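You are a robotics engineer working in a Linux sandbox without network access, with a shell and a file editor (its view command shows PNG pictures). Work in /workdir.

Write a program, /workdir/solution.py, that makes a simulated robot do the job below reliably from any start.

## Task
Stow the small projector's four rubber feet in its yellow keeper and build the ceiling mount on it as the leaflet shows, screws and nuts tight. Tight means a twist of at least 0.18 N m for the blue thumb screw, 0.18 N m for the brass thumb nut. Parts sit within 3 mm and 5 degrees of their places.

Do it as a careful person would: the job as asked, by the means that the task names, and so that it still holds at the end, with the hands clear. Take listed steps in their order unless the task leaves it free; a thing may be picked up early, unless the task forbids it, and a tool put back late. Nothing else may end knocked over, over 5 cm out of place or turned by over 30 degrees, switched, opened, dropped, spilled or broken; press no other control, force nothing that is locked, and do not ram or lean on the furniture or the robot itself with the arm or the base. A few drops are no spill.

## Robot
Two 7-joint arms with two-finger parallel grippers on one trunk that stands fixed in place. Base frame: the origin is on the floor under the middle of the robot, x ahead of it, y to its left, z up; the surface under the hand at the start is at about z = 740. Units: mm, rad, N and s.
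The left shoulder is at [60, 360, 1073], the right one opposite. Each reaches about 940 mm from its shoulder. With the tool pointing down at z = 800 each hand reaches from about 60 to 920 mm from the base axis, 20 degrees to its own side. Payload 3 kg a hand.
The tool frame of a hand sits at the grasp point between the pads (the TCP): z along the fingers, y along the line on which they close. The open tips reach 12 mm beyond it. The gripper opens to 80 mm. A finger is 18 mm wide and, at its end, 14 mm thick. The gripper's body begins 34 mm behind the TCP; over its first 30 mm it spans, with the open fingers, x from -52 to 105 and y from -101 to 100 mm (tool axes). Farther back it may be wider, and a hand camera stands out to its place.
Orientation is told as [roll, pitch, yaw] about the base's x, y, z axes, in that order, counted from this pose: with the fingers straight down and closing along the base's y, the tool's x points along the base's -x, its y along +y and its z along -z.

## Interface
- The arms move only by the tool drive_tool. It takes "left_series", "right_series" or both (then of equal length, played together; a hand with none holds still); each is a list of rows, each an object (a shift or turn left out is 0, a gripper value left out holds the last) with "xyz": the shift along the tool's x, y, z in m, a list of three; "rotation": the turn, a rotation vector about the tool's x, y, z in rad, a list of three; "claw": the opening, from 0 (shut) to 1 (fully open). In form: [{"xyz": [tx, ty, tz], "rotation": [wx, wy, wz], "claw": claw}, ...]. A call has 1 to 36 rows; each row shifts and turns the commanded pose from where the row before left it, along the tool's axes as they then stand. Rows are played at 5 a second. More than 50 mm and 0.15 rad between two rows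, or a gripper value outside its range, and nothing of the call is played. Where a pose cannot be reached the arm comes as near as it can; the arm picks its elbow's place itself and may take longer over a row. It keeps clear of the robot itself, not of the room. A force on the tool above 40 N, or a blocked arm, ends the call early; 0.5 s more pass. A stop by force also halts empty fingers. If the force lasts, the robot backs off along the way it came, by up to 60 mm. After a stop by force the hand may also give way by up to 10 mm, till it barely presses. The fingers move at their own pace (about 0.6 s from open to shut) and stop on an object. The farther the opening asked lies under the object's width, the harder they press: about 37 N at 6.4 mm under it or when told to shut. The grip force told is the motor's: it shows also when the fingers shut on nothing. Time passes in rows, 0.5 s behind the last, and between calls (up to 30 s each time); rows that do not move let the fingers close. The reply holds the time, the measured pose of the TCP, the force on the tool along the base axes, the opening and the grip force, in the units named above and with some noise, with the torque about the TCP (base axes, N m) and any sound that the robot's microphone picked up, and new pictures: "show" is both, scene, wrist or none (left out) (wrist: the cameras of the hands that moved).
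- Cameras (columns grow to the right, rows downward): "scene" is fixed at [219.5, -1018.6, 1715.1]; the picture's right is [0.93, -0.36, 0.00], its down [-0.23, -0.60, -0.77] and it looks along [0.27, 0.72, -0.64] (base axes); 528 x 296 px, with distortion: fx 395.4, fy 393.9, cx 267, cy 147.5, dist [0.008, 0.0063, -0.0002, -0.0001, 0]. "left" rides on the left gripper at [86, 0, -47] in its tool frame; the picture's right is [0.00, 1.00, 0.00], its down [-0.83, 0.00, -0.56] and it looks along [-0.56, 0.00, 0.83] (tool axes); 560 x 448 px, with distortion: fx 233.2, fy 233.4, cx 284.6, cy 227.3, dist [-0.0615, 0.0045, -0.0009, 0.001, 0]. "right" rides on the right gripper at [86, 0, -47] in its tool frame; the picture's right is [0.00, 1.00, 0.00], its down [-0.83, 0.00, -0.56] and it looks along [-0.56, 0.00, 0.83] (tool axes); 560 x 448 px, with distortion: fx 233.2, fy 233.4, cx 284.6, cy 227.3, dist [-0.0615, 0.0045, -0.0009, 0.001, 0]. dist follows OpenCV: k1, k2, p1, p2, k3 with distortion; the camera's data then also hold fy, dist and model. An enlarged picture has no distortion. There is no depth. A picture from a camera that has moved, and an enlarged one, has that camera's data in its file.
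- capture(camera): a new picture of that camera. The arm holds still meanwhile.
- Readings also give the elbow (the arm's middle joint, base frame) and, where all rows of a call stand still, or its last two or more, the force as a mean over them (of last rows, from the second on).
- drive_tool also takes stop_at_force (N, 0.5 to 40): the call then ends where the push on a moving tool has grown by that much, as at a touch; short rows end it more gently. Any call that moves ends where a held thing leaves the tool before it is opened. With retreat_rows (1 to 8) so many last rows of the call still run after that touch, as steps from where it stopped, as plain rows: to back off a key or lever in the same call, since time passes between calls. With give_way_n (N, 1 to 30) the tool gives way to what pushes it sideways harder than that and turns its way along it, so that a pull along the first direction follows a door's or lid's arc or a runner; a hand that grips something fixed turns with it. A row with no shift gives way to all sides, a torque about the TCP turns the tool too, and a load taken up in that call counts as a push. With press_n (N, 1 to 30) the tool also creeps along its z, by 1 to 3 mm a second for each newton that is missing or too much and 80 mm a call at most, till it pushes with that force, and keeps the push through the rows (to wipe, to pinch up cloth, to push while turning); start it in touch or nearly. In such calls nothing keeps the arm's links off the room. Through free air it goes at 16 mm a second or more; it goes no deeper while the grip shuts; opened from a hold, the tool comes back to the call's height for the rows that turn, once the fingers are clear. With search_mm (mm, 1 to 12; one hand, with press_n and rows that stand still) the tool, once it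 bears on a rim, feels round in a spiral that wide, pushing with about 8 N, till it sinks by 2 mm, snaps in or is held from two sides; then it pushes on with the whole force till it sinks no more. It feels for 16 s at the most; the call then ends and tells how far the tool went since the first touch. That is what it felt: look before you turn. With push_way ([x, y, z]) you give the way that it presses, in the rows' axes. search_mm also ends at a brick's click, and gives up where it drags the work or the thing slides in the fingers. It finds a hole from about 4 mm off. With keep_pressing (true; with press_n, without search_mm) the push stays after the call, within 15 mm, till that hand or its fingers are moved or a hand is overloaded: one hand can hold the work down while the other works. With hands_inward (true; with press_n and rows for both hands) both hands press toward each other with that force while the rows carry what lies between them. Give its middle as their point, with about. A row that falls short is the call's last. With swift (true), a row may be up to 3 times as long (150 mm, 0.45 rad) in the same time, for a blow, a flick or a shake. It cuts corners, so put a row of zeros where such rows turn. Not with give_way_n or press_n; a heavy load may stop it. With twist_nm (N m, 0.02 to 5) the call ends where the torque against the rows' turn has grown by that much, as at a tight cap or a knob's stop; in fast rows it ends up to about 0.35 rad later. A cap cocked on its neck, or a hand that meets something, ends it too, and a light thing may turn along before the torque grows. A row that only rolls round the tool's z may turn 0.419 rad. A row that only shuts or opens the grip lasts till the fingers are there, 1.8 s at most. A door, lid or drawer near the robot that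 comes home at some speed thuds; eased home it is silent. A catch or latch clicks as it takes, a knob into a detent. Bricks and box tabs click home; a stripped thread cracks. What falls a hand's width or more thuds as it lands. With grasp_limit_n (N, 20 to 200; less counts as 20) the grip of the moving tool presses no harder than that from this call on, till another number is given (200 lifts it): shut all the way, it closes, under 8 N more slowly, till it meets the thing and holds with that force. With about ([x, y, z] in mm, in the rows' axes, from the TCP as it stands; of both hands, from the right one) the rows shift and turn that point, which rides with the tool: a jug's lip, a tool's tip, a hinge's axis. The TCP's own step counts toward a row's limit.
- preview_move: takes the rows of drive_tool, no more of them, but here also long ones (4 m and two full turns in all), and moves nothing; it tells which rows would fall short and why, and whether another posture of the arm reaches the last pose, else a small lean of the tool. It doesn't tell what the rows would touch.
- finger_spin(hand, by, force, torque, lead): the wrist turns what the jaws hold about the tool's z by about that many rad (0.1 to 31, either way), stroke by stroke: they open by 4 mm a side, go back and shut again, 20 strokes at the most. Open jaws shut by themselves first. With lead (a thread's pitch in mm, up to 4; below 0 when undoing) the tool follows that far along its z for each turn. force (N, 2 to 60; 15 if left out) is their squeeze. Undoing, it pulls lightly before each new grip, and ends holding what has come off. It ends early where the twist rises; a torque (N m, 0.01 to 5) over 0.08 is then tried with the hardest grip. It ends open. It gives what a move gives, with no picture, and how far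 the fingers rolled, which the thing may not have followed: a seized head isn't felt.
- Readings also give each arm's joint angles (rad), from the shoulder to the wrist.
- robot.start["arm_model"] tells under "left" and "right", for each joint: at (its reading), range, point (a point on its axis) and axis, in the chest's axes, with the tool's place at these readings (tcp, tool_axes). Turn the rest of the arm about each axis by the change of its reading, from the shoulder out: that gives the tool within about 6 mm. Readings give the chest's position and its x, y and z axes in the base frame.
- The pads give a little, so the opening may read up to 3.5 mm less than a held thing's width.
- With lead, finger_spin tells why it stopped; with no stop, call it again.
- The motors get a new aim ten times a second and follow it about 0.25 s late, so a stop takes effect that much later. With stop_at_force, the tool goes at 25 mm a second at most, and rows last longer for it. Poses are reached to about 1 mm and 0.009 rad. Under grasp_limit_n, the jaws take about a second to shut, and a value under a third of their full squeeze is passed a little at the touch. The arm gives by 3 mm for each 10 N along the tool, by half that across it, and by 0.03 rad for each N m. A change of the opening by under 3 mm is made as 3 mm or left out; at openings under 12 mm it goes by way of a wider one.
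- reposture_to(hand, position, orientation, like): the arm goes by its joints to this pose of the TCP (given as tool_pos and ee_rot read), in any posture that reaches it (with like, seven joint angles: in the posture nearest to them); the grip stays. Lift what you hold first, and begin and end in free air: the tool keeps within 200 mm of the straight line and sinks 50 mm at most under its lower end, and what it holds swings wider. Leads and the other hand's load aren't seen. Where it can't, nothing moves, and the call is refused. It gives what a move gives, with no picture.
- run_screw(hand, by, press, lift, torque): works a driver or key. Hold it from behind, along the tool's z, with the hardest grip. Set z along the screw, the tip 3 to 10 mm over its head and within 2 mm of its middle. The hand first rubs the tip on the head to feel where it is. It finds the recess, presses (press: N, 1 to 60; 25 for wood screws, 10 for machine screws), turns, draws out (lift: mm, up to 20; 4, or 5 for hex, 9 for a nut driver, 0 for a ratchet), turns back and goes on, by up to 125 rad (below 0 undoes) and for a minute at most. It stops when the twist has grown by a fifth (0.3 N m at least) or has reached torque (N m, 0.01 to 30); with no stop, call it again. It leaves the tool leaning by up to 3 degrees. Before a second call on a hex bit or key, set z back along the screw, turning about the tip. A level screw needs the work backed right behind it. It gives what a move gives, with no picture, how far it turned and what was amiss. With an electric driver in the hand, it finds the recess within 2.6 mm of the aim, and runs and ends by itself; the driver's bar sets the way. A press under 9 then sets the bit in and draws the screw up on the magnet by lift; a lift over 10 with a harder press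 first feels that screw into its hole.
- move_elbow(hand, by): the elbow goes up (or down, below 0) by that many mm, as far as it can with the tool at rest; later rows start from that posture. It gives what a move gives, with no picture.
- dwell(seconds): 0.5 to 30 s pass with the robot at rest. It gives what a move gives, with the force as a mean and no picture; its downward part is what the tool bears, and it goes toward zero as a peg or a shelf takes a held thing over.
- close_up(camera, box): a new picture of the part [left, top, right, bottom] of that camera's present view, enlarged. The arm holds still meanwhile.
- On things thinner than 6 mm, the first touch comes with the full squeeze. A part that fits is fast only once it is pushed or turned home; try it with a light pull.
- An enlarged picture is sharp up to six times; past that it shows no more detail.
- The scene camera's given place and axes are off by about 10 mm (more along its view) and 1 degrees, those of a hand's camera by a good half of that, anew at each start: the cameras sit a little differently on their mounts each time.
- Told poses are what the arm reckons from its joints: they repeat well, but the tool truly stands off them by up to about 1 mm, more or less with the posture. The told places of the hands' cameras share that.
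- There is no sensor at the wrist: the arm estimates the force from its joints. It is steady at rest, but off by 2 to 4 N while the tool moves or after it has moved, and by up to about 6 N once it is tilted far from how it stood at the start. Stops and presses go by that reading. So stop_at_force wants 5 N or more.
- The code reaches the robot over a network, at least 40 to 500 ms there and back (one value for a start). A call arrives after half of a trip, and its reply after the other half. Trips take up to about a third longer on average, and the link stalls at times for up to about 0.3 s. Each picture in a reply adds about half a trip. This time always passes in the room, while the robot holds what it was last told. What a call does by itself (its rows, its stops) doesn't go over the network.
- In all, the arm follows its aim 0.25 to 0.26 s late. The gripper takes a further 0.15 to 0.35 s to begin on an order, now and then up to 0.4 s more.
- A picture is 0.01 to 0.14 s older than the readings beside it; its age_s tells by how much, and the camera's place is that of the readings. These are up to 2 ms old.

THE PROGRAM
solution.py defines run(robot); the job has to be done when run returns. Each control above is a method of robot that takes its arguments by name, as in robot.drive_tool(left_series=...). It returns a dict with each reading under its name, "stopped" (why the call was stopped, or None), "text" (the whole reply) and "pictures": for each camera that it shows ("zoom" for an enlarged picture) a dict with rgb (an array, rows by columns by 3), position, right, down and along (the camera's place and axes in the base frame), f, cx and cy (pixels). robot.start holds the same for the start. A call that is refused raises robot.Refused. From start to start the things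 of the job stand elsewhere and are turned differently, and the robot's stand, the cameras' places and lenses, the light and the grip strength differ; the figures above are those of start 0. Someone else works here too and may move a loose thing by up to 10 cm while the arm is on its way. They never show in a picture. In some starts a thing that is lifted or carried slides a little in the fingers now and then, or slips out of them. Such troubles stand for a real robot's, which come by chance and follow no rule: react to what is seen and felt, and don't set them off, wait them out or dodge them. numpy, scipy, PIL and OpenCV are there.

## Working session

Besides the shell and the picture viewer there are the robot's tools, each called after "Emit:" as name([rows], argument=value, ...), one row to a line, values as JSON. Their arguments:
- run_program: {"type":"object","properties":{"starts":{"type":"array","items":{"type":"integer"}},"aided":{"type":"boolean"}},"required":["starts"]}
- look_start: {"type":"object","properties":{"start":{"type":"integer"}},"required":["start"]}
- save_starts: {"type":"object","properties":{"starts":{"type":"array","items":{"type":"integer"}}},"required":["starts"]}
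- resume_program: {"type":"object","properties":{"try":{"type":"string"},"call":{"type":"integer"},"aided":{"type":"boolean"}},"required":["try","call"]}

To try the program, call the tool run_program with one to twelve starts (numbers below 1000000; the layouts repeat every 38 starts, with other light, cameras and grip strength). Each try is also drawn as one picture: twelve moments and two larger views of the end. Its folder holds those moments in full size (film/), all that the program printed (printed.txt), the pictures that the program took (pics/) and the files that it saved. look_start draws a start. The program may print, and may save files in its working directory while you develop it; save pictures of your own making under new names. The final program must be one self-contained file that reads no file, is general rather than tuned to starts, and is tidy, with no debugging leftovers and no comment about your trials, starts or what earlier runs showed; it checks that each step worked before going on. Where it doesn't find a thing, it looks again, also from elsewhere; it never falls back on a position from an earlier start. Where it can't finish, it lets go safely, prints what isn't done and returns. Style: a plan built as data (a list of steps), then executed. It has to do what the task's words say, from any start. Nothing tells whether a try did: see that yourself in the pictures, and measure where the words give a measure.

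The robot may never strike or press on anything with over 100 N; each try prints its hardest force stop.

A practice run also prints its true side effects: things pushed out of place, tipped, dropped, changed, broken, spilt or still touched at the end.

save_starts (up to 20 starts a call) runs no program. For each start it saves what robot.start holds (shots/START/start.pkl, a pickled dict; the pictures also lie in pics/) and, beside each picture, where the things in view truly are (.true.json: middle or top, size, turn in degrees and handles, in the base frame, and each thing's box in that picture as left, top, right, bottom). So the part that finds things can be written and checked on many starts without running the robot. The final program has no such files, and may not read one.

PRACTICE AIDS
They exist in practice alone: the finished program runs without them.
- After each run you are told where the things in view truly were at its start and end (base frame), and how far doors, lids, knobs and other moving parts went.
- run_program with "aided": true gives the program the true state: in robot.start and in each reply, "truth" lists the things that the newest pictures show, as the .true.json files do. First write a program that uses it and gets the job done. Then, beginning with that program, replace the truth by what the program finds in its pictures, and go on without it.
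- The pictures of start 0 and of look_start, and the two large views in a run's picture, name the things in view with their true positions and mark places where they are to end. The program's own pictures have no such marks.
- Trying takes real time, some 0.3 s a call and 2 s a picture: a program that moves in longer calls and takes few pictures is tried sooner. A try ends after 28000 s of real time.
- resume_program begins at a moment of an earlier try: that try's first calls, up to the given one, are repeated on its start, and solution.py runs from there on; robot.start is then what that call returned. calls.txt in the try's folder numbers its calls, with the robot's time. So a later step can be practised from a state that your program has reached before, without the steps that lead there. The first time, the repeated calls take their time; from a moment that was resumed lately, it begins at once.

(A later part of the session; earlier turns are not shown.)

```bash
cd /workdir; cat src/c_vision.py src/d_arm.py src/e_hand.py
```

```text
# ------------------------------------------------------------------------------------------------ vision

Fit = namedtuple('Fit', 'pose support count information')


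# Each colour as the means and spreads of its hues (see below), counted from those of the table's wood.
COLOURS = [('wood', (0, 0, -0.05), (0.04, 0.07, 0.5)), ('wood', (-0.04, 0.09, -0.3), (0.03, 0.05, 0.3)),
           ('white', (-0.155, 0.285, 0.3), (0.035, 0.05, 0.28)), ('white', (-0.1, 0.2, 0.05), (0.035, 0.05, 0.3)),
           ('grey', (-0.22, 0.38, -0.2), (0.035, 0.04, 0.22)), ('dark', (-0.18, 0.38, -1.1), (0.07, 0.09, 0.35)),
           ('dark', (0, 0.05, -1.9), (0.1, 0.2, 0.35)), ('yellow', (0.08, -0.75, -0.2), (0.12, 0.3, 0.7)),
           ('blue', (-0.7, 1.1, -0.6), (0.25, 0.28, 0.6)), ('red', (1.0, 0.22, -0.9), (0.28, 0.16, 0.5))]
SHRINK = 3  # colours are judged in a picture this much smaller
SHAPE_DOUBT = 0.4  # a model's edges may be this far off the real ones
SIZE_DOUBT = 0.1  # a model may be this much too large or small, which makes it seem nearer or farther


def hues(rgb):
    """For each pixel the logarithms of red over green, of blue over green, and of green."""
    red, green, blue = np.moveaxis(np.log(rgb.astype(np.float32) + 4), -1, 0)
    return np.stack([red - green, blue - green, green], -1)


class View:
    """An undistorted picture with its camera's pose, the solids of the hand that took it and its hues of wood."""

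    def __init__(self, picture, pose, hand=Solids(), wood=0.0):
        self.rgb = np.ascontiguousarray(picture['rgb'])
        self.focal, self.centre = picture['f'], np.array([picture['cx'], picture['cy']])
        self.size = np.array(self.rgb.shape[1::-1])
        self.pose, self.hand, self.wood = pose, hand, wood
        self.cache = {}

    @property
    def eye(self):
        return self.pose[:3, 3]

    def project(self, points):
        local = (np.asarray(points, float) - self.eye) @ self.pose[:3, :3]
        return self.centre + self.focal * local[..., :2] / np.maximum(local[..., 2:], 1.0)

    def scale(self, point):
        """Pixels to the mm at a point."""
        return self.focal / max((point - self.eye) @ self.pose[:3, 2], 20.0)

    def inside(self, pixels, border=3):
        return ((pixels >= border) & (pixels <= self.size - 1 - border)).all(-1)

    def share(self, colour):
        """How likely each pixel of the small picture has a colour."""
        if 'colours' not in self.cache:
            small = cv2.resize(self.rgb, None, fx=1 / SHRINK, fy=1 / SHRINK, interpolation=cv2.INTER_AREA)
            found = hues(small) - self.wood
            odds = np.array([(1 + (((found - mean) / spread) ** 2).sum(-1) / 8) ** -5.5 / np.prod(spread) ** 0.5
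                             for _, mean, spread in COLOURS], np.float32)
            self.cache['colours'] = odds / (odds.sum(0) + 0.02)
        return self.cache['colours'][[name == colour for name, _, _ in COLOURS]].sum(0)

    def share_at(self, colour, points):
        """How likely each of some points in the room shows in a colour."""
        share = self.share(colour)
        columns, rows = np.clip(self.project(points) / SHRINK, 0, np.array(share.shape[::-1]) - 1).astype(int).T
        return share[rows, columns]

    def small_lens(self):
        """The matrix that takes a direction (base axes) to its pixel in the small picture."""
        x, y = self.centre - (SHRINK - 1) / 2
        return np.array([[self.focal, 0, x], [0, self.focal, y], [0, 0, SHRINK]]) @ self.pose[:3, :3].T

    def heights(self, solids):
        """For each pixel of the small picture, the height at which its ray meets the solids (0 where it doesn't)."""
        key = solids.poses.tobytes() + self.pose.tobytes()
        if key not in self.cache:
            found = np.zeros(self.share('wood').shape, np.float32)
            pixels = self.project(solids.hulls()) / SHRINK
            boxes = np.clip([pixels.min(1) - 3, pixels.max(1) + 4], 0, found.shape[::-1]).astype(int)
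            for k in np.flatnonzero((boxes[1] > boxes[0]).all(1)):
                rows, columns = np.mgrid[boxes[0, k, 1]:boxes[1, k, 1], boxes[0, k, 0]:boxes[1, k, 0]].reshape(2, -1)
                rays = unit(np.c_[columns, rows, np.ones(len(rows))] @ np.linalg.inv(self.small_lens()).T)
                length = Solids(solids.poses[k], solids.sizes[k]).hits(self.eye, self.eye + rays, -2.0)
                height = np.where(np.isfinite(length), self.eye[2] + np.minimum(length, 1e4) * rays[:, 2], 0)
                found[rows, columns] = np.maximum(found[rows, columns], height)
            self.cache[key] = found if found.any() else 0.0
        return self.cache[key]

    def contrast(self, pixels, normals, blur):
        """Relative colour step across the given normals (one for each row of pixels)."""
        if blur not in self.cache:
            image = self.rgb.astype(np.float32)
            light = cv2.GaussianBlur(image.mean(-1), (0, 0), 4 + 2 * blur) + 14
            smooth = cv2.GaussianBlur(image, (0, 0), blur)
            gx, gy = (cv2.Sobel(smooth, -1, *d, scale=np.hypot(blur, 0.9) * 2.5 / 8) for d in ((1, 0), (0, 1)))
            self.cache[blur] = np.dstack([(gx * gx - gy * gy).mean(-1), 2 * (gx * gy).mean(-1)]) / light[..., None] ** 2
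        tensor = cv2.remap(self.cache[blur], pixels.astype(np.float32), None, cv2.INTER_LINEAR)
        nx, ny = normals[:, :1], normals[:, 1:]
        return np.sqrt(np.maximum(tensor[..., 0] * (nx * nx - ny * ny) + tensor[..., 1] * 2 * nx * ny, 0))

    def edges(self, shape, pose, blockers, most=450):
        """The model's edge points and tangents (model frame) that this picture can show."""
        points, tangents = shape.facing(apply(inverse(pose), self.eye))
        world = apply(pose, points)
        keep = np.flatnonzero(self.inside(self.project(world), 5))
        if len(keep) > most:
            keep = keep[np.linspace(0, len(keep) - 1, most).astype(int)]
        if len(keep):
            middle = world[keep].mean(0)
            span = np.linalg.norm(world[keep] - middle, axis=1).max()
            others = blockers + self.hand
            line = middle + np.linspace(0, 1, 24)[:, None] * (self.eye - middle)
            close = others.distances(line).min(1) < span + 12
            others = Solids(others.poses[close], others.sizes[close])
            keep = keep[(shape.solids.moved(pose) + others).hits(self.eye, world[keep]) > 0.999]
        return points[keep], tangents[keep]

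    def normals(self, points, tangents):
        pixels = self.project(points)
        way = unit(self.project(points + 0.05 * tangents) - pixels)
        return pixels, np.c_[-way[:, 1], way[:, 0]]

    def match(self, pixels, normals, reach):
        """The likeliest edge within reach (pixels) along each normal: its offset and a weight."""
        offsets = np.arange(-int(reach) - 2, int(reach) + 3)
        line = pixels[:, None] + offsets[:, None] * normals[:, None]
        aside = 2.0 * normals[:, None, ::-1] * [-1, 1]
        profile = sum(self.contrast(line + k * aside, normals, 1.0) for k in (-1, 0, 1)) / 3
        left, mid, right = profile[:, :-2], profile[:, 1:-1], profile[:, 2:]
        firm = np.clip(mid - 0.02, 0, None) / (mid + 0.09) * ((mid >= left) & (mid > right))
        k = (firm * np.exp(-0.5 * (offsets[1:-1] / (0.8 * reach)) ** 2)).argmax(1)
        left, mid, right, firm = (a[np.arange(len(k)), k] for a in (left, mid, right, firm))
        return offsets[1:-1][k] + np.clip(0.5 * (right - left) / (2 * mid - left - right + 1e-9), -0.5, 0.5), firm

    def best_shift(self, pixels, normals, reach):
        """The shift of a whole set of edge points, up to reach (pixels), that covers the most edges."""
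        best, step = np.zeros(2), max(reach / 12, 1.0)
        pixels, normals = pixels[::1 + len(pixels) // 200], normals[::1 + len(pixels) // 200]
        steps = np.arange(-np.ceil(reach / step), np.ceil(reach / step) + 1) * step
        shifts = np.stack(np.meshgrid(steps, steps), -1).reshape(-1, 2)
        step_up = self.contrast(pixels[:, None] + shifts, normals, 1.0 if step < 1.6 else 2.5)
        score = (step_up / (step_up + 0.12)).mean(0) * (1 - 0.08 * dot(shifts, shifts) / reach ** 2)
        return best + shifts[score.argmax()]


def evidence(found):
    """Ranks fits of one thing in the same views: edges that show count for it, those that don't against it."""
    return found.count * (found.support - 0.3) if found.support > 0.3 else found.support - 0.3


def pixel_rates(view, points, centre):
    """How the pixels of points move with a shift of the body and a turn of it about centre (n x 2 x 6)."""
    axes = view.pose[:3, :3]
    local = (points - view.eye) @ axes
    by_shift = (axes.T[:2] - (local[:, :2] / local[:, 2:])[:, :, None] * axes[:, 2]) * view.focal / local[:, 2:, None]
    return np.dstack([by_shift, np.cross((points - centre)[:, None], by_shift)])


def fit(shape, pose, views, spread, blockers=Solids(), search=0.0, reach=1.5, play=0.25, axes=np.eye(3)):
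    """Fit a model's pose to the edges in some views.

    spread: how far (mm and rad, along and about the axes) the truth may be from the given pose; search: the radius in mm
    of a first search for the whole outline; reach: the radius of the search for each edge; play: how far
    the views may disagree in mm.
    """
    first = pose
    pivot = apply(inverse(pose), np.mean([apply(pose, shape.solids.poses[:, :3, 3].mean(0))], axis=0))
    basis = np.kron(np.eye(2), axes)
    prior = basis @ np.diag(1 / np.asarray(spread, float) ** 2) @ basis.T

    def moved(pose, twist):
        centre = apply(pose, pivot)
        return frame(centre) @ from_twist(twist) @ frame(-centre) @ pose

    if search:
        matrix, pull = prior[:3, :3] * 0.25, np.zeros(3)
        for view in views:
            points, tangents = view.edges(shape, pose, blockers)
            if len(points) > 12:
                world = apply(pose, points)
                scale = view.scale(world.mean(0))
                found = view.best_shift(*view.normals(world, tangents @ pose[:3, :3].T), search * scale)
                rate = pixel_rates(view, world.mean(0)[None], world.mean(0))[0, :, :3]
                weight = 1 / (1 + 0.3 * scale) ** 2
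                matrix, pull = matrix + weight * rate.T @ rate, pull + weight * rate.T @ found
        pose = frame(np.linalg.solve(matrix, pull)) @ pose

    drift = np.zeros((len(views), 3))
    size = 6 + drift.size
    for stage, share in enumerate((1.0, 0.7, 0.45, 0.25, 0.1, 0.0)):
        if stage in (0, 2, 4):
            seen = [view.edges(shape, frame(d) @ pose, blockers) for view, d in zip(views, drift)]
        centre = apply(pose, pivot)
        rates, offsets, weights, widths = [], [], [], []
        held = np.eye(size) / play ** 2
        held[:6, :6] = prior
        for k, (view, (points, tangents)) in enumerate(zip(views, seen)):
            if len(points) > 5:
                world = apply(pose, points) + drift[k]
                pixels, normals = view.normals(world, tangents @ pose[:3, :3].T)
                width = max(max(reach * share, SHAPE_DOUBT) * view.scale(world.mean(0)), 2.0 + 1.5 * share)
                offset, weight = view.match(pixels, normals, width)
                rate, own = np.zeros((len(world), size)), slice(6 + 3 * k, 9 + 3 * k)
                rate[:, :6] = np.einsum('ni,nij->nj', normals, pixel_rates(view, world, centre))
                rate[:, own] = rate[:, :3]
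                deep = (world.mean(0) - view.eye) * SIZE_DOUBT / (np.linalg.norm(world.std(0)) + 1)
                held[own, own] = np.linalg.inv(play ** 2 * np.eye(3) + np.outer(deep, deep))
                rates.append(rate), offsets.append(offset), weights.append(weight)
                widths.append(np.full(len(world), width))
        if not rates:
            return Fit(first, 0.0, 0, prior)
        rates, offsets, weights, widths = (np.concatenate(a) for a in (rates, offsets, weights, widths))
        gone = np.r_[centre - apply(first, pivot), to_twist(pose @ inverse(first))[3:], drift.ravel()]
        step = np.zeros(size)
        for soft in (0.6, 0.45, 0.35, 0.3):
            trust = weights / (1 + ((offsets - rates @ step) / (soft * widths)) ** 2) ** 2 / (1 + (widths / 3) ** 2)
            matrix = rates.T @ (rates * trust[:, None]) + held
            step = np.linalg.solve(matrix, rates.T @ (trust * offsets) - held @ gone)
        pose, drift = moved(pose, step[:6]), drift + step[6:].reshape(-1, 3)
    support = np.mean(np.minimum(weights / 0.5, 1) * np.exp(-0.5 * ((offsets - rates @ step) / (0.55 * widths)) ** 2))
    return Fit(pose, support, len(offsets), np.linalg.inv(np.linalg.inv(matrix)[:6, :6]))


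def calibrate(shape, pose, views):
    """Shift the cameras of one hand's views on their mount till all agree on a level model.

    Returns the shift of the camera, the model's pose and how many of the views bear them out.
    """
    told, first = [view.pose for view in views], pose
    doubt = np.diag([0.2] * 3 + [0.001] * 3) ** 2
    spread = np.array([8, 8, 8, 0.01, 0.01, 0.01, 20, 20, 8, 0.002, 0.002, 0.1])
    x = np.zeros(12)
    for search, reach, slack in ((16, 3.0, 15), (4, 2.0, 5), (0, 1.0, 2)):
        fits = [fit(shape, pose, [view], np.array([1, 1, 1, 0.002, 0.002, 0.004]) * slack, Solids(), search, reach, 0.01)
                for view in views]
        middle = shape.solids.poses[:, :3, 3].mean(0)
        seen = [(camera, inverse(view.pose) @ found.pose,
                 found.support ** 2 * np.linalg.inv(np.linalg.cholesky(np.linalg.inv(found.information) + doubt)))
                for camera, view, found in zip(told, views, fits)]

        def errors(x):
            model = first @ from_twist(x[6:])
            found = [camera @ from_twist(x[:6]) @ local for camera, local, _ in seen]
            gaps = [np.r_[apply(each, middle) - apply(model, middle), to_twist(each @ inverse(model))[3:]] for each in found]
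            return np.concatenate([weight @ gap for (_, _, weight), gap in zip(seen, gaps)] + [x / spread])

        for loss in ('soft_l1', 'cauchy'):
            x = least_squares(errors, x, x_scale=spread, loss=loss, f_scale=2.0).x
        pose = first @ from_twist(x[6:])
        for view, camera in zip(views, told):
            view.pose = camera @ from_twist(x[:6])
    agreed = np.linalg.norm(errors(x)[:-12].reshape(-1, 6), axis=1) < 5
    return from_twist(x[:6]), pose, sum(agreed & np.array([found.support > 0.55 for found in fits]))
# -------------------------------------------------------------------------------------------- kinematics

def spin(axis, angle, v):
    c, s = np.cos(angle)[..., None], np.sin(angle)[..., None]
    return v * c + np.cross(axis, v) * s + axis * (v @ axis)[..., None] * (1 - c)


def angle_about(axis, a, b):
    return np.arctan2(np.cross(a, b) @ axis, dot(a, b) - (a @ axis) * (b @ axis))


def two_turns(first, second, p, q):
    """Both pairs of angles about two square axes that take p to q (second, then first); NaN where none does."""
    a, b = q @ first, p @ second
    rest = dot(p, p) - a * a - b * b
    rest = np.sqrt(np.where(rest >= 0, rest, np.nan)) * np.reshape([1, -1], (2,) + (1,) * rest.ndim)
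    middle = a[..., None] * first + b[..., None] * second + rest[..., None] * np.cross(first, second)
    return angle_about(first, middle, q), angle_about(second, p, middle)


class Arm:
    """A seven-joint arm whose first three axes meet in the shoulder and whose fifth and sixth in the wrist."""

    def __init__(self, model, chest):
        self.zero = np.array(model['at'])
        self.low, self.high = np.array(model['range']).T
        self.points, self.axes = apply(chest, model['point']), unit(model['axis']) @ chest[:3, :3].T
        self.tool_at_zero = chest @ frame(model['tcp'], np.array(model['tool_axes']).T)
        self.shoulder, self.elbow, self.wrist = self.points[[1, 3, 5]]
        self.easy = np.array([0, 0.3, 0, 1.8, 0, 1.1, (self.low[6] + self.high[6]) / 2])

    def links(self, joints):
        """How each link has moved from the model's posture."""
        poses = [np.eye(4)]
        for k, (point, axis) in enumerate(zip(self.points, self.axes)):
            axes = rotation(axis, joints[..., k] - self.zero[k])
            poses.append(poses[-1] @ frame(point - axes @ point, axes))
        return poses[1:]

    def tool(self, joints):
        return self.links(joints)[6] @ self.tool_at_zero

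    def balls(self, joints):
        """Spheres round the forearm and the wrist (postures x spheres x 4)."""
        links = self.links(joints)
        groups = [(3, [self.elbow + share * (self.wrist - self.elbow) for share in (0, 0.25, 0.5, 0.75)], 85),
                  (4, [self.wrist + side * self.axes[5] for side in (-80, -40, 0, 40, 80)], 60)]
        found = [(np.array(points) @ np.swapaxes(links[k][:, :3, :3], 1, 2) + links[k][:, None, :3, 3], radius)
                 for k, points, radius in groups]
        return np.hstack([np.dstack([points, np.full(points.shape[:2], radius)]) for points, radius in found])

    def strain(self, joints):
        """A cost that grows towards the joints' limits and the stretched elbow; infinite beyond them."""
        room = np.minimum(joints - self.low, self.high - joints)
        room[..., 3] = np.minimum(room[..., 3], joints[..., 3] - 0.58)
        cost = (12 * np.maximum(0.45 - room, 0) ** 2 + [.1, .05, .15, .03, .12, .03, .05] * (joints - self.easy) ** 2).sum(-1)
        return np.where((room > 0.06).all(-1), cost, np.inf)

    def postures(self, poses, near=None, pull=0.0):
        """The easiest posture for each tool pose (pull weighs the way from the near one) and its cost."""
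        e, s, w = self.axes, self.shoulder, self.wrist
        moves = poses @ inverse(self.tool_at_zero)
        last = np.linspace(self.low[6] + 0.1, self.high[6] - 0.1, np.clip(10000 // (len(poses) + 1), 56, 560)) - self.zero[6]
        shoulder = ((s - moves[:, :3, 3])[:, None] @ moves[:, :3, :3])
        shoulder = spin(e[6], last, shoulder - self.points[6]) + self.points[6] - w
        upper, fore = s - self.elbow, w - self.elbow
        bend = (upper @ upper + fore @ fore - dot(shoulder, shoulder)) / (2 * np.linalg.norm(upper) * np.linalg.norm(fore))
        fourth = wrap(angle_about(e[3], fore, -upper) + np.pi - np.arccos(np.where(np.abs(bend) < 1, bend, np.nan)))
        fifth, sixth = two_turns(e[4], e[5], shoulder, spin(e[3], -fourth, upper) - fore)
        outer = self.in_range(np.stack(np.broadcast_arrays(fourth, fifth, sixth, last), -1), 3)
        valid = ((outer > self.low[3:]) & (outer < self.high[3:])).all(-1)
        which, outer = np.nonzero(valid)[1], outer[valid]
        seen = []
        for v in e[2], e[1]:
            for k in range(3, 7):
                v = spin(e[k], self.zero[k] - outer[:, k - 3], v)
            seen.append((moves[which, :3, :3] @ v[..., None])[..., 0])
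        first, second = two_turns(e[0], e[1], np.broadcast_to(e[2], seen[0].shape), seen[0])
        third = angle_about(e[2], e[1], spin(e[1], -second, spin(e[0], -first, seen[1])))
        inner = self.in_range(np.stack([first, second, third], -1), 0).reshape(-1, 3)
        joints, which = np.c_[inner, np.vstack([outer, outer])], np.r_[which, which]
        cost = self.strain(joints) + (pull * ((joints - near) ** 2).sum(-1) if pull else 0)
        order = np.argsort(-np.nan_to_num(cost, nan=np.inf, posinf=np.inf))
        best, costs = np.tile(self.easy, (len(poses), 1)), np.full(len(poses), np.inf)
        order = order[np.isfinite(cost[order])]
        best[which[order]], costs[which[order]] = joints[order], cost[order]
        return best, costs

    def posture(self, pose):
        return self.postures(pose[None])[0][0]

    def in_range(self, changes, first):
        span = slice(first, first + changes.shape[-1])
        middle = (self.low[span] + self.high[span]) / 2
        return middle + wrap(self.zero[span] + changes - middle)


# ------------------------------------------------------------------------------------------------- hands

STROKE = 1.25  # how far the wrist rolls at a time to turn a screw or nut


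class Setback(Exception):
    """A step did not go as planned and has to be thought over."""

    thing = None  # what has to be looked for anew


class Blocked(Setback):
    """No clear way was found; nothing has moved."""


class Lost(Setback):
    """A thing is not where it was thought to be."""

    def __init__(self, thing, text='is not seen where it should be'):
        super().__init__(f'the {thing.kind.name} {text}')
        self.thing = thing


def camera_pose(picture):
    left, _, right = np.linalg.svd(np.array([picture['right'], picture['down'], picture['along']]).T)
    return frame(picture['position'], left @ right)


class Hand:
    """One arm with its gripper and camera."""

    def __init__(self, robot, side, readings):
        self.robot, self.side, self.readings = robot, side, readings
        self.arm = Arm(readings['arm_model'][side], frame(readings['chest position'], np.array(readings['chest axes']).T))
        picture = readings['pictures'][side]
        self.mount = inverse(self.pose) @ camera_pose(picture)
        self.wide = View(picture, np.eye(4))
        self.bulge = picture['dist'][0]
        found = hues(picture['rgb']).reshape(-1, 3)
        self.wood = np.median(found[(found[:, 0] - found[:, 1] > 0.45) & (found[:, 2] > 3.9)], 0)
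        self.aim = self.pose  # where the next rows are taken to start
        self.load = self.grip = self.hold = None  # the thing in the jaws, how it was taken and its pose in the tool
        outward = 1 if side == 'left' else -1
        self.home = self.arm.posture(frame([380, 470 * outward, 1100], DOWN))

    def reading(self, name):
        return np.array(self.readings[f'{self.side}_{name}'], float)

    @property
    def pose(self):
        return frame(self.reading('tool_pos'), Rotation.from_euler('xyz', self.reading('ee_rot')).as_matrix() @ DOWN)

    @property
    def joints(self):
        return self.reading('joint angles')

    @property
    def gap(self):
        return float(self.reading('finger_gap'))

    @property
    def empty(self):
        return self.gap < 1.2

    @property
    def fits(self):
        """Whether the shut jaws are as wide as the grip should make them."""
        return abs(self.gap - self.grip.width + 1) < 3.5

    @property
    def askew(self):
        return bool(self.load) and not self.fits

    def call(self, control, **arguments):
        try:
            reply = getattr(self.robot, control)(**arguments)
        except self.robot.Refused as refusal:
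            raise Blocked(f'{control} was refused: {refusal}') from None
        self.readings.update(reply)
        if control == 'reposture_to' or reply.get('stopped') or 'press_n' in arguments:
            self.aim = self.pose
        if self.load:
            self.load.pose = self.pose @ self.hold
        return reply

    def play(self, rows, **options):
        """Play rows; tells why they were stopped, if they were."""
        for k in range(0, len(rows), 36):
            stopped = self.call('drive_tool', **{f'{self.side}_series': rows[k:k + 36]}, **options)['stopped']
            if stopped:
                return stopped

    def move(self, *poses, step=40.0, rest=0, **options):
        """Go through the poses in straight lines, step mm to the row, then stand still for some rows."""
        rows, here = [], between(self.aim, self.pose, 0.6)
        for pose in poses:
            first = here
            distance, angle = apart(first, pose)
            count = max(1, int(np.ceil(max(distance / step, angle / 0.13))))
            for k in range(1, count + 1):
                there = between(first, pose, k / count)
                twist, here = to_twist(inverse(here) @ there), there
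                rows.append({'xyz': (twist[:3] / 1000).tolist(), 'rotation': twist[3:].tolist()})
        self.aim = here
        stopped = self.play(rows + [{'xyz': [0, 0, 0]}] * rest, **options)
        if apart(self.aim, self.pose)[0] > 6:
            self.aim = self.pose
            return stopped or 'it fell short'
        return stopped

    def reposture(self, joints):
        pose = self.arm.tool(joints)
        angles = Rotation.from_matrix(pose[:3, :3] @ DOWN).as_euler('xyz')
        stopped = self.call('reposture_to', hand=self.side, position=pose[:3, 3].tolist(), orientation=angles.tolist(),
                            like=joints.tolist())['stopped']
        if stopped:
            raise Setback(f'the {self.side} arm was stopped: {stopped}')

    def jaws(self, gap, **options):
        self.play([{'claw': float(np.clip(gap / 80, 0, 1))}], **options)

    def press(self, way, force, **options):
        """Creep along a direction until the tool pushes with a force."""
        self.play([{'xyz': [0, 0, 0]}] * 8, press_n=force, push_way=(way @ self.pose[:3, :3]).tolist(), **options)

    def stroke(self, thing, readings, feed):
        """Grip a thing and roll, then open, roll back and feed along z; gives the mean of some readings of the twist."""
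        def rolls(angle):
            count = int(np.ceil(abs(angle) / 0.419))
            return [{'rotation': [0, 0, angle / count]}] * count

        twists = []
        for k in range(readings):
            if self.play([{'claw': 0}] * (k == 0) + rolls(STROKE / readings)) or not self.fits:
                raise Lost(thing, 'could not be turned')
            twists.append(-self.reading('ft_torque') @ self.pose[:3, 2])
        if self.play([{'claw': (self.grip.width + JAW_PLAY) / 80}] + rolls(-STROKE) + [{'xyz': [0, 0, feed / 1000]}]):
            raise Lost(thing, 'or something else was in the way of the fingers')
        self.aim = self.aim @ shift(z=feed)
        return np.mean(twists)

    def zoom(self, box):
        picture = self.call('close_up', camera=self.side, box=[int(round(v)) for v in box])['pictures']['zoom']
        return View(picture, self.pose @ self.mount, hand_solids(self.gap).moved(self.pose), self.wood)

    def panorama(self):
        """Enlarged views of all that the camera sees beyond the fingers."""
        tile = self.wide.size / 3
        return [self.zoom(np.r_[corner * tile, (corner + 1) * tile]) for corner in np.indices((3, 2)).reshape(2, -1).T]

    def look(self, point, radius):
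        """An enlarged view of a ball in the room, or None where the camera does not face it."""
        local, lens = apply(inverse(self.pose @ self.mount), point), self.wide
        slope = local[:2] / max(local[2], 1.0)
        middle = lens.centre + lens.focal * slope * (1 + self.bulge * min(slope @ slope, 3))
        if not lens.inside(middle, 0):
            return None
        half = lens.size / 2 * np.clip(2 * radius * lens.focal / local[2] / lens.size[1], 1 / 6, 1)
        middle = np.clip(middle, half, lens.size - half)
        return self.zoom(np.r_[middle - half, middle + half])
```

```bash
cd /workdir; cat src/f_scene.py src/g_search.py
```

```text
# ------------------------------------------------------------------------------------------------- scene

Site = namedtuple('Site', 'pose way depth marks')  # where a thing goes, how it goes in and what has to be seen


class Thing:
    def __init__(self, kind, pose):
        self.kind, self.pose = kind, pose
        self.seat = None  # the seat that it has been put in
        self.fast = False  # whether it has been pressed home or screwed tight there

    @property
    def solids(self):
        return self.kind.shape.solids.moved(self.pose)

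    @property
    def middle(self):
        return apply(self.pose, self.kind.middle)

    def gap_to(self, other):
        return other.solids.distance(apply(self.pose, self.kind.balls[:, :3])).min()


class Scene:
    """What is known of the things on the table."""

    def __init__(self, table):
        self.table = table
        self.things = []
        self.free = np.zeros((0, 3))  # points of the table that were seen bare, each with the bare radius round it
        self.outline = rectangle(2000, 2000)  # of the table, anticlockwise
        self.unknown = Solids()  # keeps the hands off what has not been found yet

    def all(self, kind):
        return [thing for thing in self.things if thing.kind is kind]

    def loose(self, kind=None):
        return [thing for thing in self.things if thing.kind.grips and not thing.seat and kind in (None, thing.kind)]

    @property
    def projector(self):
        return self.all(PROJECTOR)[0]

    def missing(self, kind):
        return STOCK[kind] - len(self.all(kind))

    def layer(self, height, near=200.0):
        """The room up to some height over the table, from some distance ahead of the robot on."""
        return block((near, -2000, self.table - 60), (2000, 2000, self.table + height))

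    def level(self, pose):
        return frame(np.r_[pose[:2, 3], self.table], rotation(Z, heading(pose)))

    def solids(self, *but):
        return sum((thing.solids for thing in self.things if thing not in but), self.layer(0, -200))

    def over_table(self, points, margin=0.0):
        inside = np.ones(len(points), bool)
        for corner, way in zip(self.outline, unit(np.roll(self.outline, -1, 0) - self.outline)):
            inside &= (points[:, :2] - corner) @ [-way[1], way[0]] > margin
        return inside

    def riders(self):
        """The things that stand on the projector."""
        local = [np.abs(apply(inverse(self.projector.pose), thing.middle) - [0, 0, 140]) for thing in self.things]
        return [thing for thing, place in zip(self.things, local)
                if (place < [130, 105, 60]).all() and thing.kind is not PROJECTOR]

    def assembly(self):
        """The projector with what has been built onto it, as one model."""
        shape = Shape().include(PROJECTOR.shape)
        for thing in self.things:
            if thing.seat:
                shape.include(thing.kind.shape, inverse(self.projector.pose) @ thing.pose)
        return shape

    def place(self, thing, pose):
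        if thing.kind is PROJECTOR:
            for rider in self.riders():
                rider.pose = pose @ inverse(thing.pose) @ rider.pose
        thing.pose = pose

    @contextmanager
    def supposing(self, without, pose=None):
        """For a while, leave out some things and have the projector at another pose."""
        things, poses = self.things, [thing.pose for thing in self.things]
        self.things = [thing for thing in things if thing not in without]
        self.place(self.projector, self.projector.pose if pose is None else pose)
        try:
            yield
        finally:
            self.things = things
            for thing, kept in zip(things, poses):
                thing.pose = kept

    def anchor(self, seat):
        """The thing that is in a seat (the projector for no seat)."""
        return next((thing for thing in self.things if thing.seat is seat), None) if seat else self.projector

    def site(self, seat):
        """Where a seat is now, going by the things that bear its marks."""
        base = self.projector.pose
        marks = np.array([apply(self.anchor(by).pose @ inverse(by.pose) if by and self.anchor(by) else base, point)
                          for by, point in seat.marks])
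        planned = apply(base, [point for _, point in seat.marks])
        twist = angle_about(Z, planned[-1] - planned[0], marks[-1] - marks[0]) if len(marks) > 1 else 0.0
        change = frame(marks.mean(0)) @ turn(Z, twist) @ frame(-planned.mean(0)) @ base
        return Site(change @ seat.pose, change[:3, :3] @ seat.way, seat.depth, marks)

    def sits(self, thing, seat):
        """Whether a thing is in a seat; one that is not fast yet may stand out by the tight stretch."""
        site, spare = self.site(seat), 0 if thing.fast else 1.3 * seat.tight
        off = thing.middle - apply(site.pose, thing.kind.middle)
        return (-2.5 < -off @ site.way < 2.2 + spare and np.linalg.norm(np.cross(off, site.way)) < (4.0 if spare else 2.8)
                and twist_between(thing.kind, thing.pose, site.pose) < rad(20 if spare else 4.5))

    def intruders(self, seat):
        """The loose things that are in a seat or on the way into it."""
        site = self.site(seat)
        way_in = carried(frame(-np.outer(np.linspace(0, site.depth + 8, 8), site.way)) @ site.pose, seat.kind.balls)
        return [thing for thing in self.loose() if thing.solids.room(way_in, 2).min() < 2]


# ------------------------------------------------------------------------------------------------ search

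REGION = np.array([[270, -600], [1020, 620]])  # the part of the table that is searched


class Volume:
    """How well some views agree on a colour in each cell of a box, leaving out what the known things hide."""

    CELL = 2.5

    def __init__(self, views, colour, low, high, things):
        self.low = np.array(low, float)
        count = ((np.array(high) - low) / self.CELL).astype(int) + 1
        levels = self.low[2] + self.CELL * np.arange(count[2])
        sums = np.zeros((count[2], count[1], count[0], 2), np.float32)
        for view in views:
            evidence, lens = np.log(0.08 + 0.92 * view.share(colour)), view.small_lens()
            cover = np.zeros_like(evidence) + view.heights(view.hand)
            for thing in things:
                cover = np.maximum(cover, view.heights(thing.solids) * (2 if thing.kind.colour == colour else 1))
            corners = np.c_[rectangle(0.5, 0.5) + 0.5, np.ones(4)] * [*evidence.shape[::-1], 1] @ np.linalg.inv(lens).T
            for level, height in zip(sums, levels):
                ground = view.eye + corners * (height - view.eye[2]) / np.minimum(corners[:, 2:], -1e-5)
                cells = (ground[:, :2] - self.low[:2]) / self.CELL
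                (x0, y0), (x1, y1) = np.clip([cells.min(0), cells.max(0) + 1], 0, count[:2]).astype(int)
                if x1 > x0 and y1 > y0 and height < view.eye[2] - 40:
                    origin = np.r_[self.low[:2] + self.CELL * np.array([x0, y0]), height] - view.eye
                    seen = (cover < height).astype(np.float32)
                    level[y0:y1, x0:x1] += cv2.warpPerspective(
                        cv2.merge([evidence * seen, seen]), lens @ np.c_[self.CELL * X, self.CELL * Y, origin],
                        (x1 - x0, y1 - y0), flags=cv2.INTER_LINEAR | cv2.WARP_INVERSE_MAP)
        sums[:, :, [0, -1]] = sums[:, [0, -1]] = sums[[0, -1]] = (-2, 1)
        # What few views show counts against a match, both inside a shape and around it.
        self.inner, self.outer = (np.exp((sums[..., 0] + doubt) / (sums[..., 1] + 0.5)).T for doubt in (-0.5, -0.25))

    def cells(self, points):
        index = np.clip(((points - self.low) / self.CELL + 0.5).astype(np.int32), 0, np.array(self.inner.shape) - 1)
        return tuple(np.moveaxis(index, -1, 0))

    def points(self, least):
        return self.low + self.CELL * np.argwhere(self.inner > least)

    def score(self, kind, poses, count=None):
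        """How much more of the colour there is inside a kind's shape than around it, at each of some poses."""
        turned, places = np.swapaxes(poses[:, :3, :3], 1, 2).astype(np.float32), poses[:, None, :3, 3].astype(np.float32)
        inner, outer = (values[self.cells(points[:count].astype(np.float32) @ turned + places)].mean(1)
                        for values, points in ((self.inner, kind.inner), (self.outer, kind.outer)))
        return inner - 0.75 * outer

    def climb(self, kind, poses, random, tilt):
        """Jog each pose to a better score nearby."""
        scores, centre = self.score(kind, poses), kind.inner.mean(0)
        spread = np.repeat([3 + kind.radius / 25, tilt], 3) * (1 if kind.grips else np.array([1, 1, 0, 0, 0, 1]))
        for share in (1, 1, 0.7, 0.5, 0.35, 0.25):
            jogs = random.normal(size=(len(poses) * 50, 6)) * spread * share
            tried = np.repeat(poses, 50, 0)
            axes = Rotation.from_rotvec(jogs[:, 3:]).as_matrix() @ tried[:, :3, :3]
            tried = frame(tried[:, :3, 3] + (tried[:, :3, :3] - axes) @ centre + jogs[:, :3], axes)
            found = self.score(kind, tried).reshape(-1, 50)
            better = found.max(1) > scores
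            poses[better] = tried[found.argmax(1) + 50 * np.arange(len(poses))][better]
            scores = np.maximum(scores, found.max(1))
        return poses, scores

    def guesses(self, kind, scene, random):
        """Poses, with their scores, that all lie at the place where the colour fits a kind best."""
        seeds, count = self.points(0.45), 40000
        seeds = seeds[scene.over_table(seeds)]
        if not len(seeds):
            return []
        attitudes, anchors, seeds = (a[random.integers(len(a), size=count)] for a in (kind.attitudes, kind.inner, seeds))
        poses = frame(seeds - (attitudes[:, :3, :3] @ anchors[..., None])[..., 0], attitudes[:, :3, :3])
        if not kind.grips:
            poses[:, 2, 3] = scene.table
        poses = poses[np.argsort(-self.score(kind, poses, 24))[:2000]]
        poses, scores = self.climb(kind, poses[np.argsort(-self.score(kind, poses))[:40]], random, 0.1)
        best, centre = poses[scores.argmax()], kind.inner.mean(0)
        poses = np.vstack([frame(apply(best, centre)) @ kind.attitudes @ frame(-centre), [best]])
        poses, scores = self.climb(kind, poses, random, 0.05)
        restful = (np.abs(poses[:, 2, None, :3] - np.array(kind.rests)[:, 2, :3]).max(-1) < 0.25).any(1)
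        kept = []
        for k in np.argsort(-scores - 0.1 * restful):
            if scores[k] > scores.max() - 0.2 and all(twist_between(kind, poses[k], pose) > 0.4 for pose, _ in kept):
                kept.append((poses[k], scores[k]))
        return kept

    def erase(self, solids):
        low, high = solids.bounds()
        box = tuple(slice(a, b + 1) for a, b in zip(self.cells(low.min(0) - 12), self.cells(high.max(0) + 12)))
        index = np.argwhere(self.inner[box] > 0.3) + [part.start for part in box]
        self.inner[tuple(index[solids.distance(self.low + self.CELL * index) < 10].T)] = 0.3


def twist_between(kind, a, b):
    """The angle between two poses of a kind, leaving out its symmetries."""
    if kind.round:
        return angle_between(a[:3, 2], b[:3, 2])
    return np.arccos(np.clip((np.einsum('ij,kij->k', a[:3, :3], (b @ kind.turns)[:, :3, :3]).max() - 1) / 2, -1, 1))


def measure(kind, poses, views, blockers, random):
    """The best fit of a kind's edges, begun from each of some rough poses at one place."""
    points = apply(poses[0], kind.balls[:, :3])
    worth = [(view.inside(view.project(points)) & ((blockers + view.hand).hits(view.eye, points) > 0.97)).mean()
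             * view.scale(points.mean(0)) if view.inside(view.project(points)).any() else 0 for view in views]
    views = [views[k] for k in np.argsort(worth)[::-1][:4 if kind.round else 7] if worth[k] > 0]
    spread = np.array([5, 5, 5, 0.15, 0.15, 0.15] if kind.grips else [8, 8, 0.5, 0.003, 0.003, 0.1])
    reach = 2.5 + kind.radius / 30

    fits = []
    for k in range(len(poses) + 24):
        pose = poses[k] if k < len(poses) else fits[k % 3 % len(fits)].pose
        if k >= len(poses):
            centre = apply(pose, kind.inner.mean(0))
            pose = frame(centre) @ from_twist(random.normal(size=6) * spread * 1.3) @ frame(-centre) @ pose
        fits = sorted(fits + [fit(kind.shape, pose, views, spread, blockers, 2.5 * reach, reach, 0.4)], key=evidence)[::-1]
        if k >= min(2, len(poses) - 1) and not min(0.015 * k, 0.4) < fits[0].support < 0.7:
            break
    sides = [np.eye(4)] + [frame(kind.inner.mean(0)) @ turn(X, np.pi) @ frame(-kind.inner.mean(0))] * kind.round
    if kind is FOOT:  # both its ends look alike
        sides = [max(sides, key=lambda side: (fits[0].pose @ side)[2, 2])]
    return max((fit(kind.shape, fits[0].pose @ side, views, spread, blockers, 0.0, 1.8, 0.4) for side in sides), key=evidence)


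def by_colour(kind, count, views, scene, region, random):
    """Yields rough poses of a kind for each of so many places that have its colour, the likeliest first."""
    top = 125 + 1.2 * kind.radius if any(thing.seat for thing in scene.things) else 130 if kind in (LEAFLET, POST) else 55
    low, high = (np.r_[corner, scene.table + height] for corner, height in zip(region, (-3, top)))
    volume = Volume(views, kind.colour, low, high, scene.things)
    for _ in range(count):
        guesses = volume.guesses(kind, scene, random)
        if not guesses or guesses[0][1] < 0.1:
            return
        volume.erase(kind.shape.solids.moved(guesses[0][0]))
        yield [pose for pose, _ in guesses[:30]]


def by_outline(kind, count, views, scene):
    """The same for places on the projector's deck, where a dark thing shows by its edges alone."""
    solids, sky = PROJECTOR.shape.solids, 2e4 * Z
    spots = np.mgrid[-124:125:2.0, -99:100:2.0, 0:1].reshape(3, -1).T
    spots[:, 2] = sky[2] * (1 - np.concatenate([solids.hits(sky, part, 0.0) for part in np.array_split(spots, 12)]))
    spots = np.vstack([spots[spots[:, 2] > DECK - 1], [(x, y, RING_FLOOR + out) for x, y in RINGS for out in (0, 3)]])
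    spots = apply(scene.projector.pose, spots)
    spots = spots[scene.solids(scene.projector).distance(spots + 8 * Z) > 7]
    attitudes = [kind.rests[0]] + [spun @ kind.rests[1] for spun in SPINS[:12]]
    sums, counts = np.zeros((len(attitudes), len(spots))), np.full(len(spots), 1.0)
    for view in views:
        seen = np.flatnonzero(view.inside(view.project(spots + 8 * Z), 15))
        seen = seen[view.hand.hits(view.eye, spots[seen]) > 1]
        if len(seen):
            middle, coloured = spots[seen].mean(0), view.share_at(kind.colour, spots[seen] + 4 * Z)
            counts[seen] += 1
            for scores, attitude in zip(sums, attitudes):
                points, tangents = view.edges(kind.shape, frame(middle) @ attitude, Solids(), 30)
                points = apply(attitude, points)
                normals = view.normals(points + middle, tangents @ attitude[:3, :3].T)[1]
                if len(points):
                    step_up = view.contrast(view.project(points[:, None] + spots[seen]), normals, 2.5)
                    scores[seen] += (step_up / (step_up + 0.12)).mean(0) * (0.3 + 0.7 * coloured)
    sums /= counts
    for _ in range(count):
        near = np.linalg.norm(spots - spots[sums.max(0).argmax()], axis=1) < 12
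        yield [frame(spots[near][sums[k, near].argmax()]) @ attitudes[k] for k in np.argsort(-sums[:, near].max(1))[:4]]
        sums[:, near] = 0


def credit(thing, views, scene):
    """How far a find is to be believed, going by what it lies on or in."""
    kind, solids = thing.kind, scene.solids()
    if not kind.grips:
        return 1.0
    points = apply(thing.pose, kind.balls[:, :3])
    lowest = points[points[:, 2] < points[:, 2].min() + 2].mean(0)
    doubts = [(0.7, lowest[2] < scene.table - 3.5), (0.7, kind.round and solids.distance(points).min() > 4),
              (0.5, any(big.solids.distance(thing.middle[None])[0] < 1.5 for big in [scene.projector] + scene.all(LEAFLET)))]
    if kind is FOOT:  # shadows, the keeper's rings and the print on the label can pass for one
        inner = apply(thing.pose, kind.inner)
        shares = [view.share_at(kind.colour, inner).mean() for view in views if view.inside(view.project(inner)).all()]
        inner = apply(inverse(scene.projector.pose), inner)
        buried = (PROJECTOR.shape.solids.distance(inner) < -0.5) & (KEEPER.shape.solids.distance(inner) > 0)
        doubts += [(0.5, np.median(shares or [0]) < 0.25), (0.5, solids.distance([lowest - 3 * Z])[0] > 1.5),
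                   (0.6, buried.mean() > 0.1), (0.8, LABEL.distance(inner).min() < 0)]
    return np.prod([factor for factor, applies in doubts if applies])


def find(kind, count, views, scene, region, random):
    """Look for so many more things of a kind in a region (two corners); gives each find with its merit, best first."""
    found = []
    for poses in chain(by_colour(kind, count + 6, views, scene, region, random),
                       by_outline(kind, count + 8, views, scene) if kind is FOOT else []):
        if kind is not FOOT and sum(merit > kind.proof for merit, _ in found) >= count:
            break
        best = measure(kind, poses, views, scene.solids(), random)
        thing = Thing(kind, best.pose)
        merit = best.support * best.count / (best.count + 0.1 * len(kind.shape.edges)) * credit(thing, views, scene)
        twins = [entry for entry in found if np.mean(entry[1].solids.distance(apply(thing.pose, kind.inner)) < 2) > 0.3]
        if all(merit > other for other, _ in twins):
            found = [entry for entry in found if entry not in twins] + [(merit, thing)]
    return sorted(found, key=lambda entry: -entry[0])


def find_projector(views, scene, random):
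    """The projector's rough pose, going by its yellow keeper and its dark deck."""
    low, high = (np.r_[corner, scene.table + height] for corner, height in zip(REGION, (65, 100)))
    guesses = Volume(views, KEEPER.colour, low, high, []).guesses(KEEPER, scene, random)
    if not guesses or guesses[0][1] < 0.2:
        raise Setback('the projector is not to be found')
    both = guesses[0][0] @ frame(KEEPER.middle) @ HALVES @ frame(-KEEPER.middle)
    return both[Volume(views, PROJECTOR.colour, low, high, []).score(PROJECTOR, both).argmax()]


def map_table(views, scene):
    """Note where the table shows bare, and its outline."""
    low, high = (np.r_[corner, scene.table + side * Volume.CELL] for corner, side in zip(REGION, (-0.5, 1.6)))
    bare = (Volume(views, 'wood', low, high, []).inner[..., 1] > 0.45).astype(np.uint8)
    bare = cv2.morphologyEx(cv2.medianBlur(bare, 5), cv2.MORPH_OPEN, np.ones((5, 5)))
    _, labels, sizes, _ = cv2.connectedComponentsWithStats(bare)
    wood = np.argwhere(labels == 1 + sizes[1:, cv2.CC_STAT_AREA].argmax())
    scene.outline = low[:2] + Volume.CELL * cv2.convexHull(wood)[:, 0]
    radii = Volume.CELL * cv2.distanceTransform(bare, cv2.DIST_L2, 5)[::6, ::6]
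    scene.free = np.c_[low[:2] + Volume.CELL * 6 * np.argwhere(radii > 20), radii[radii > 20]]
```

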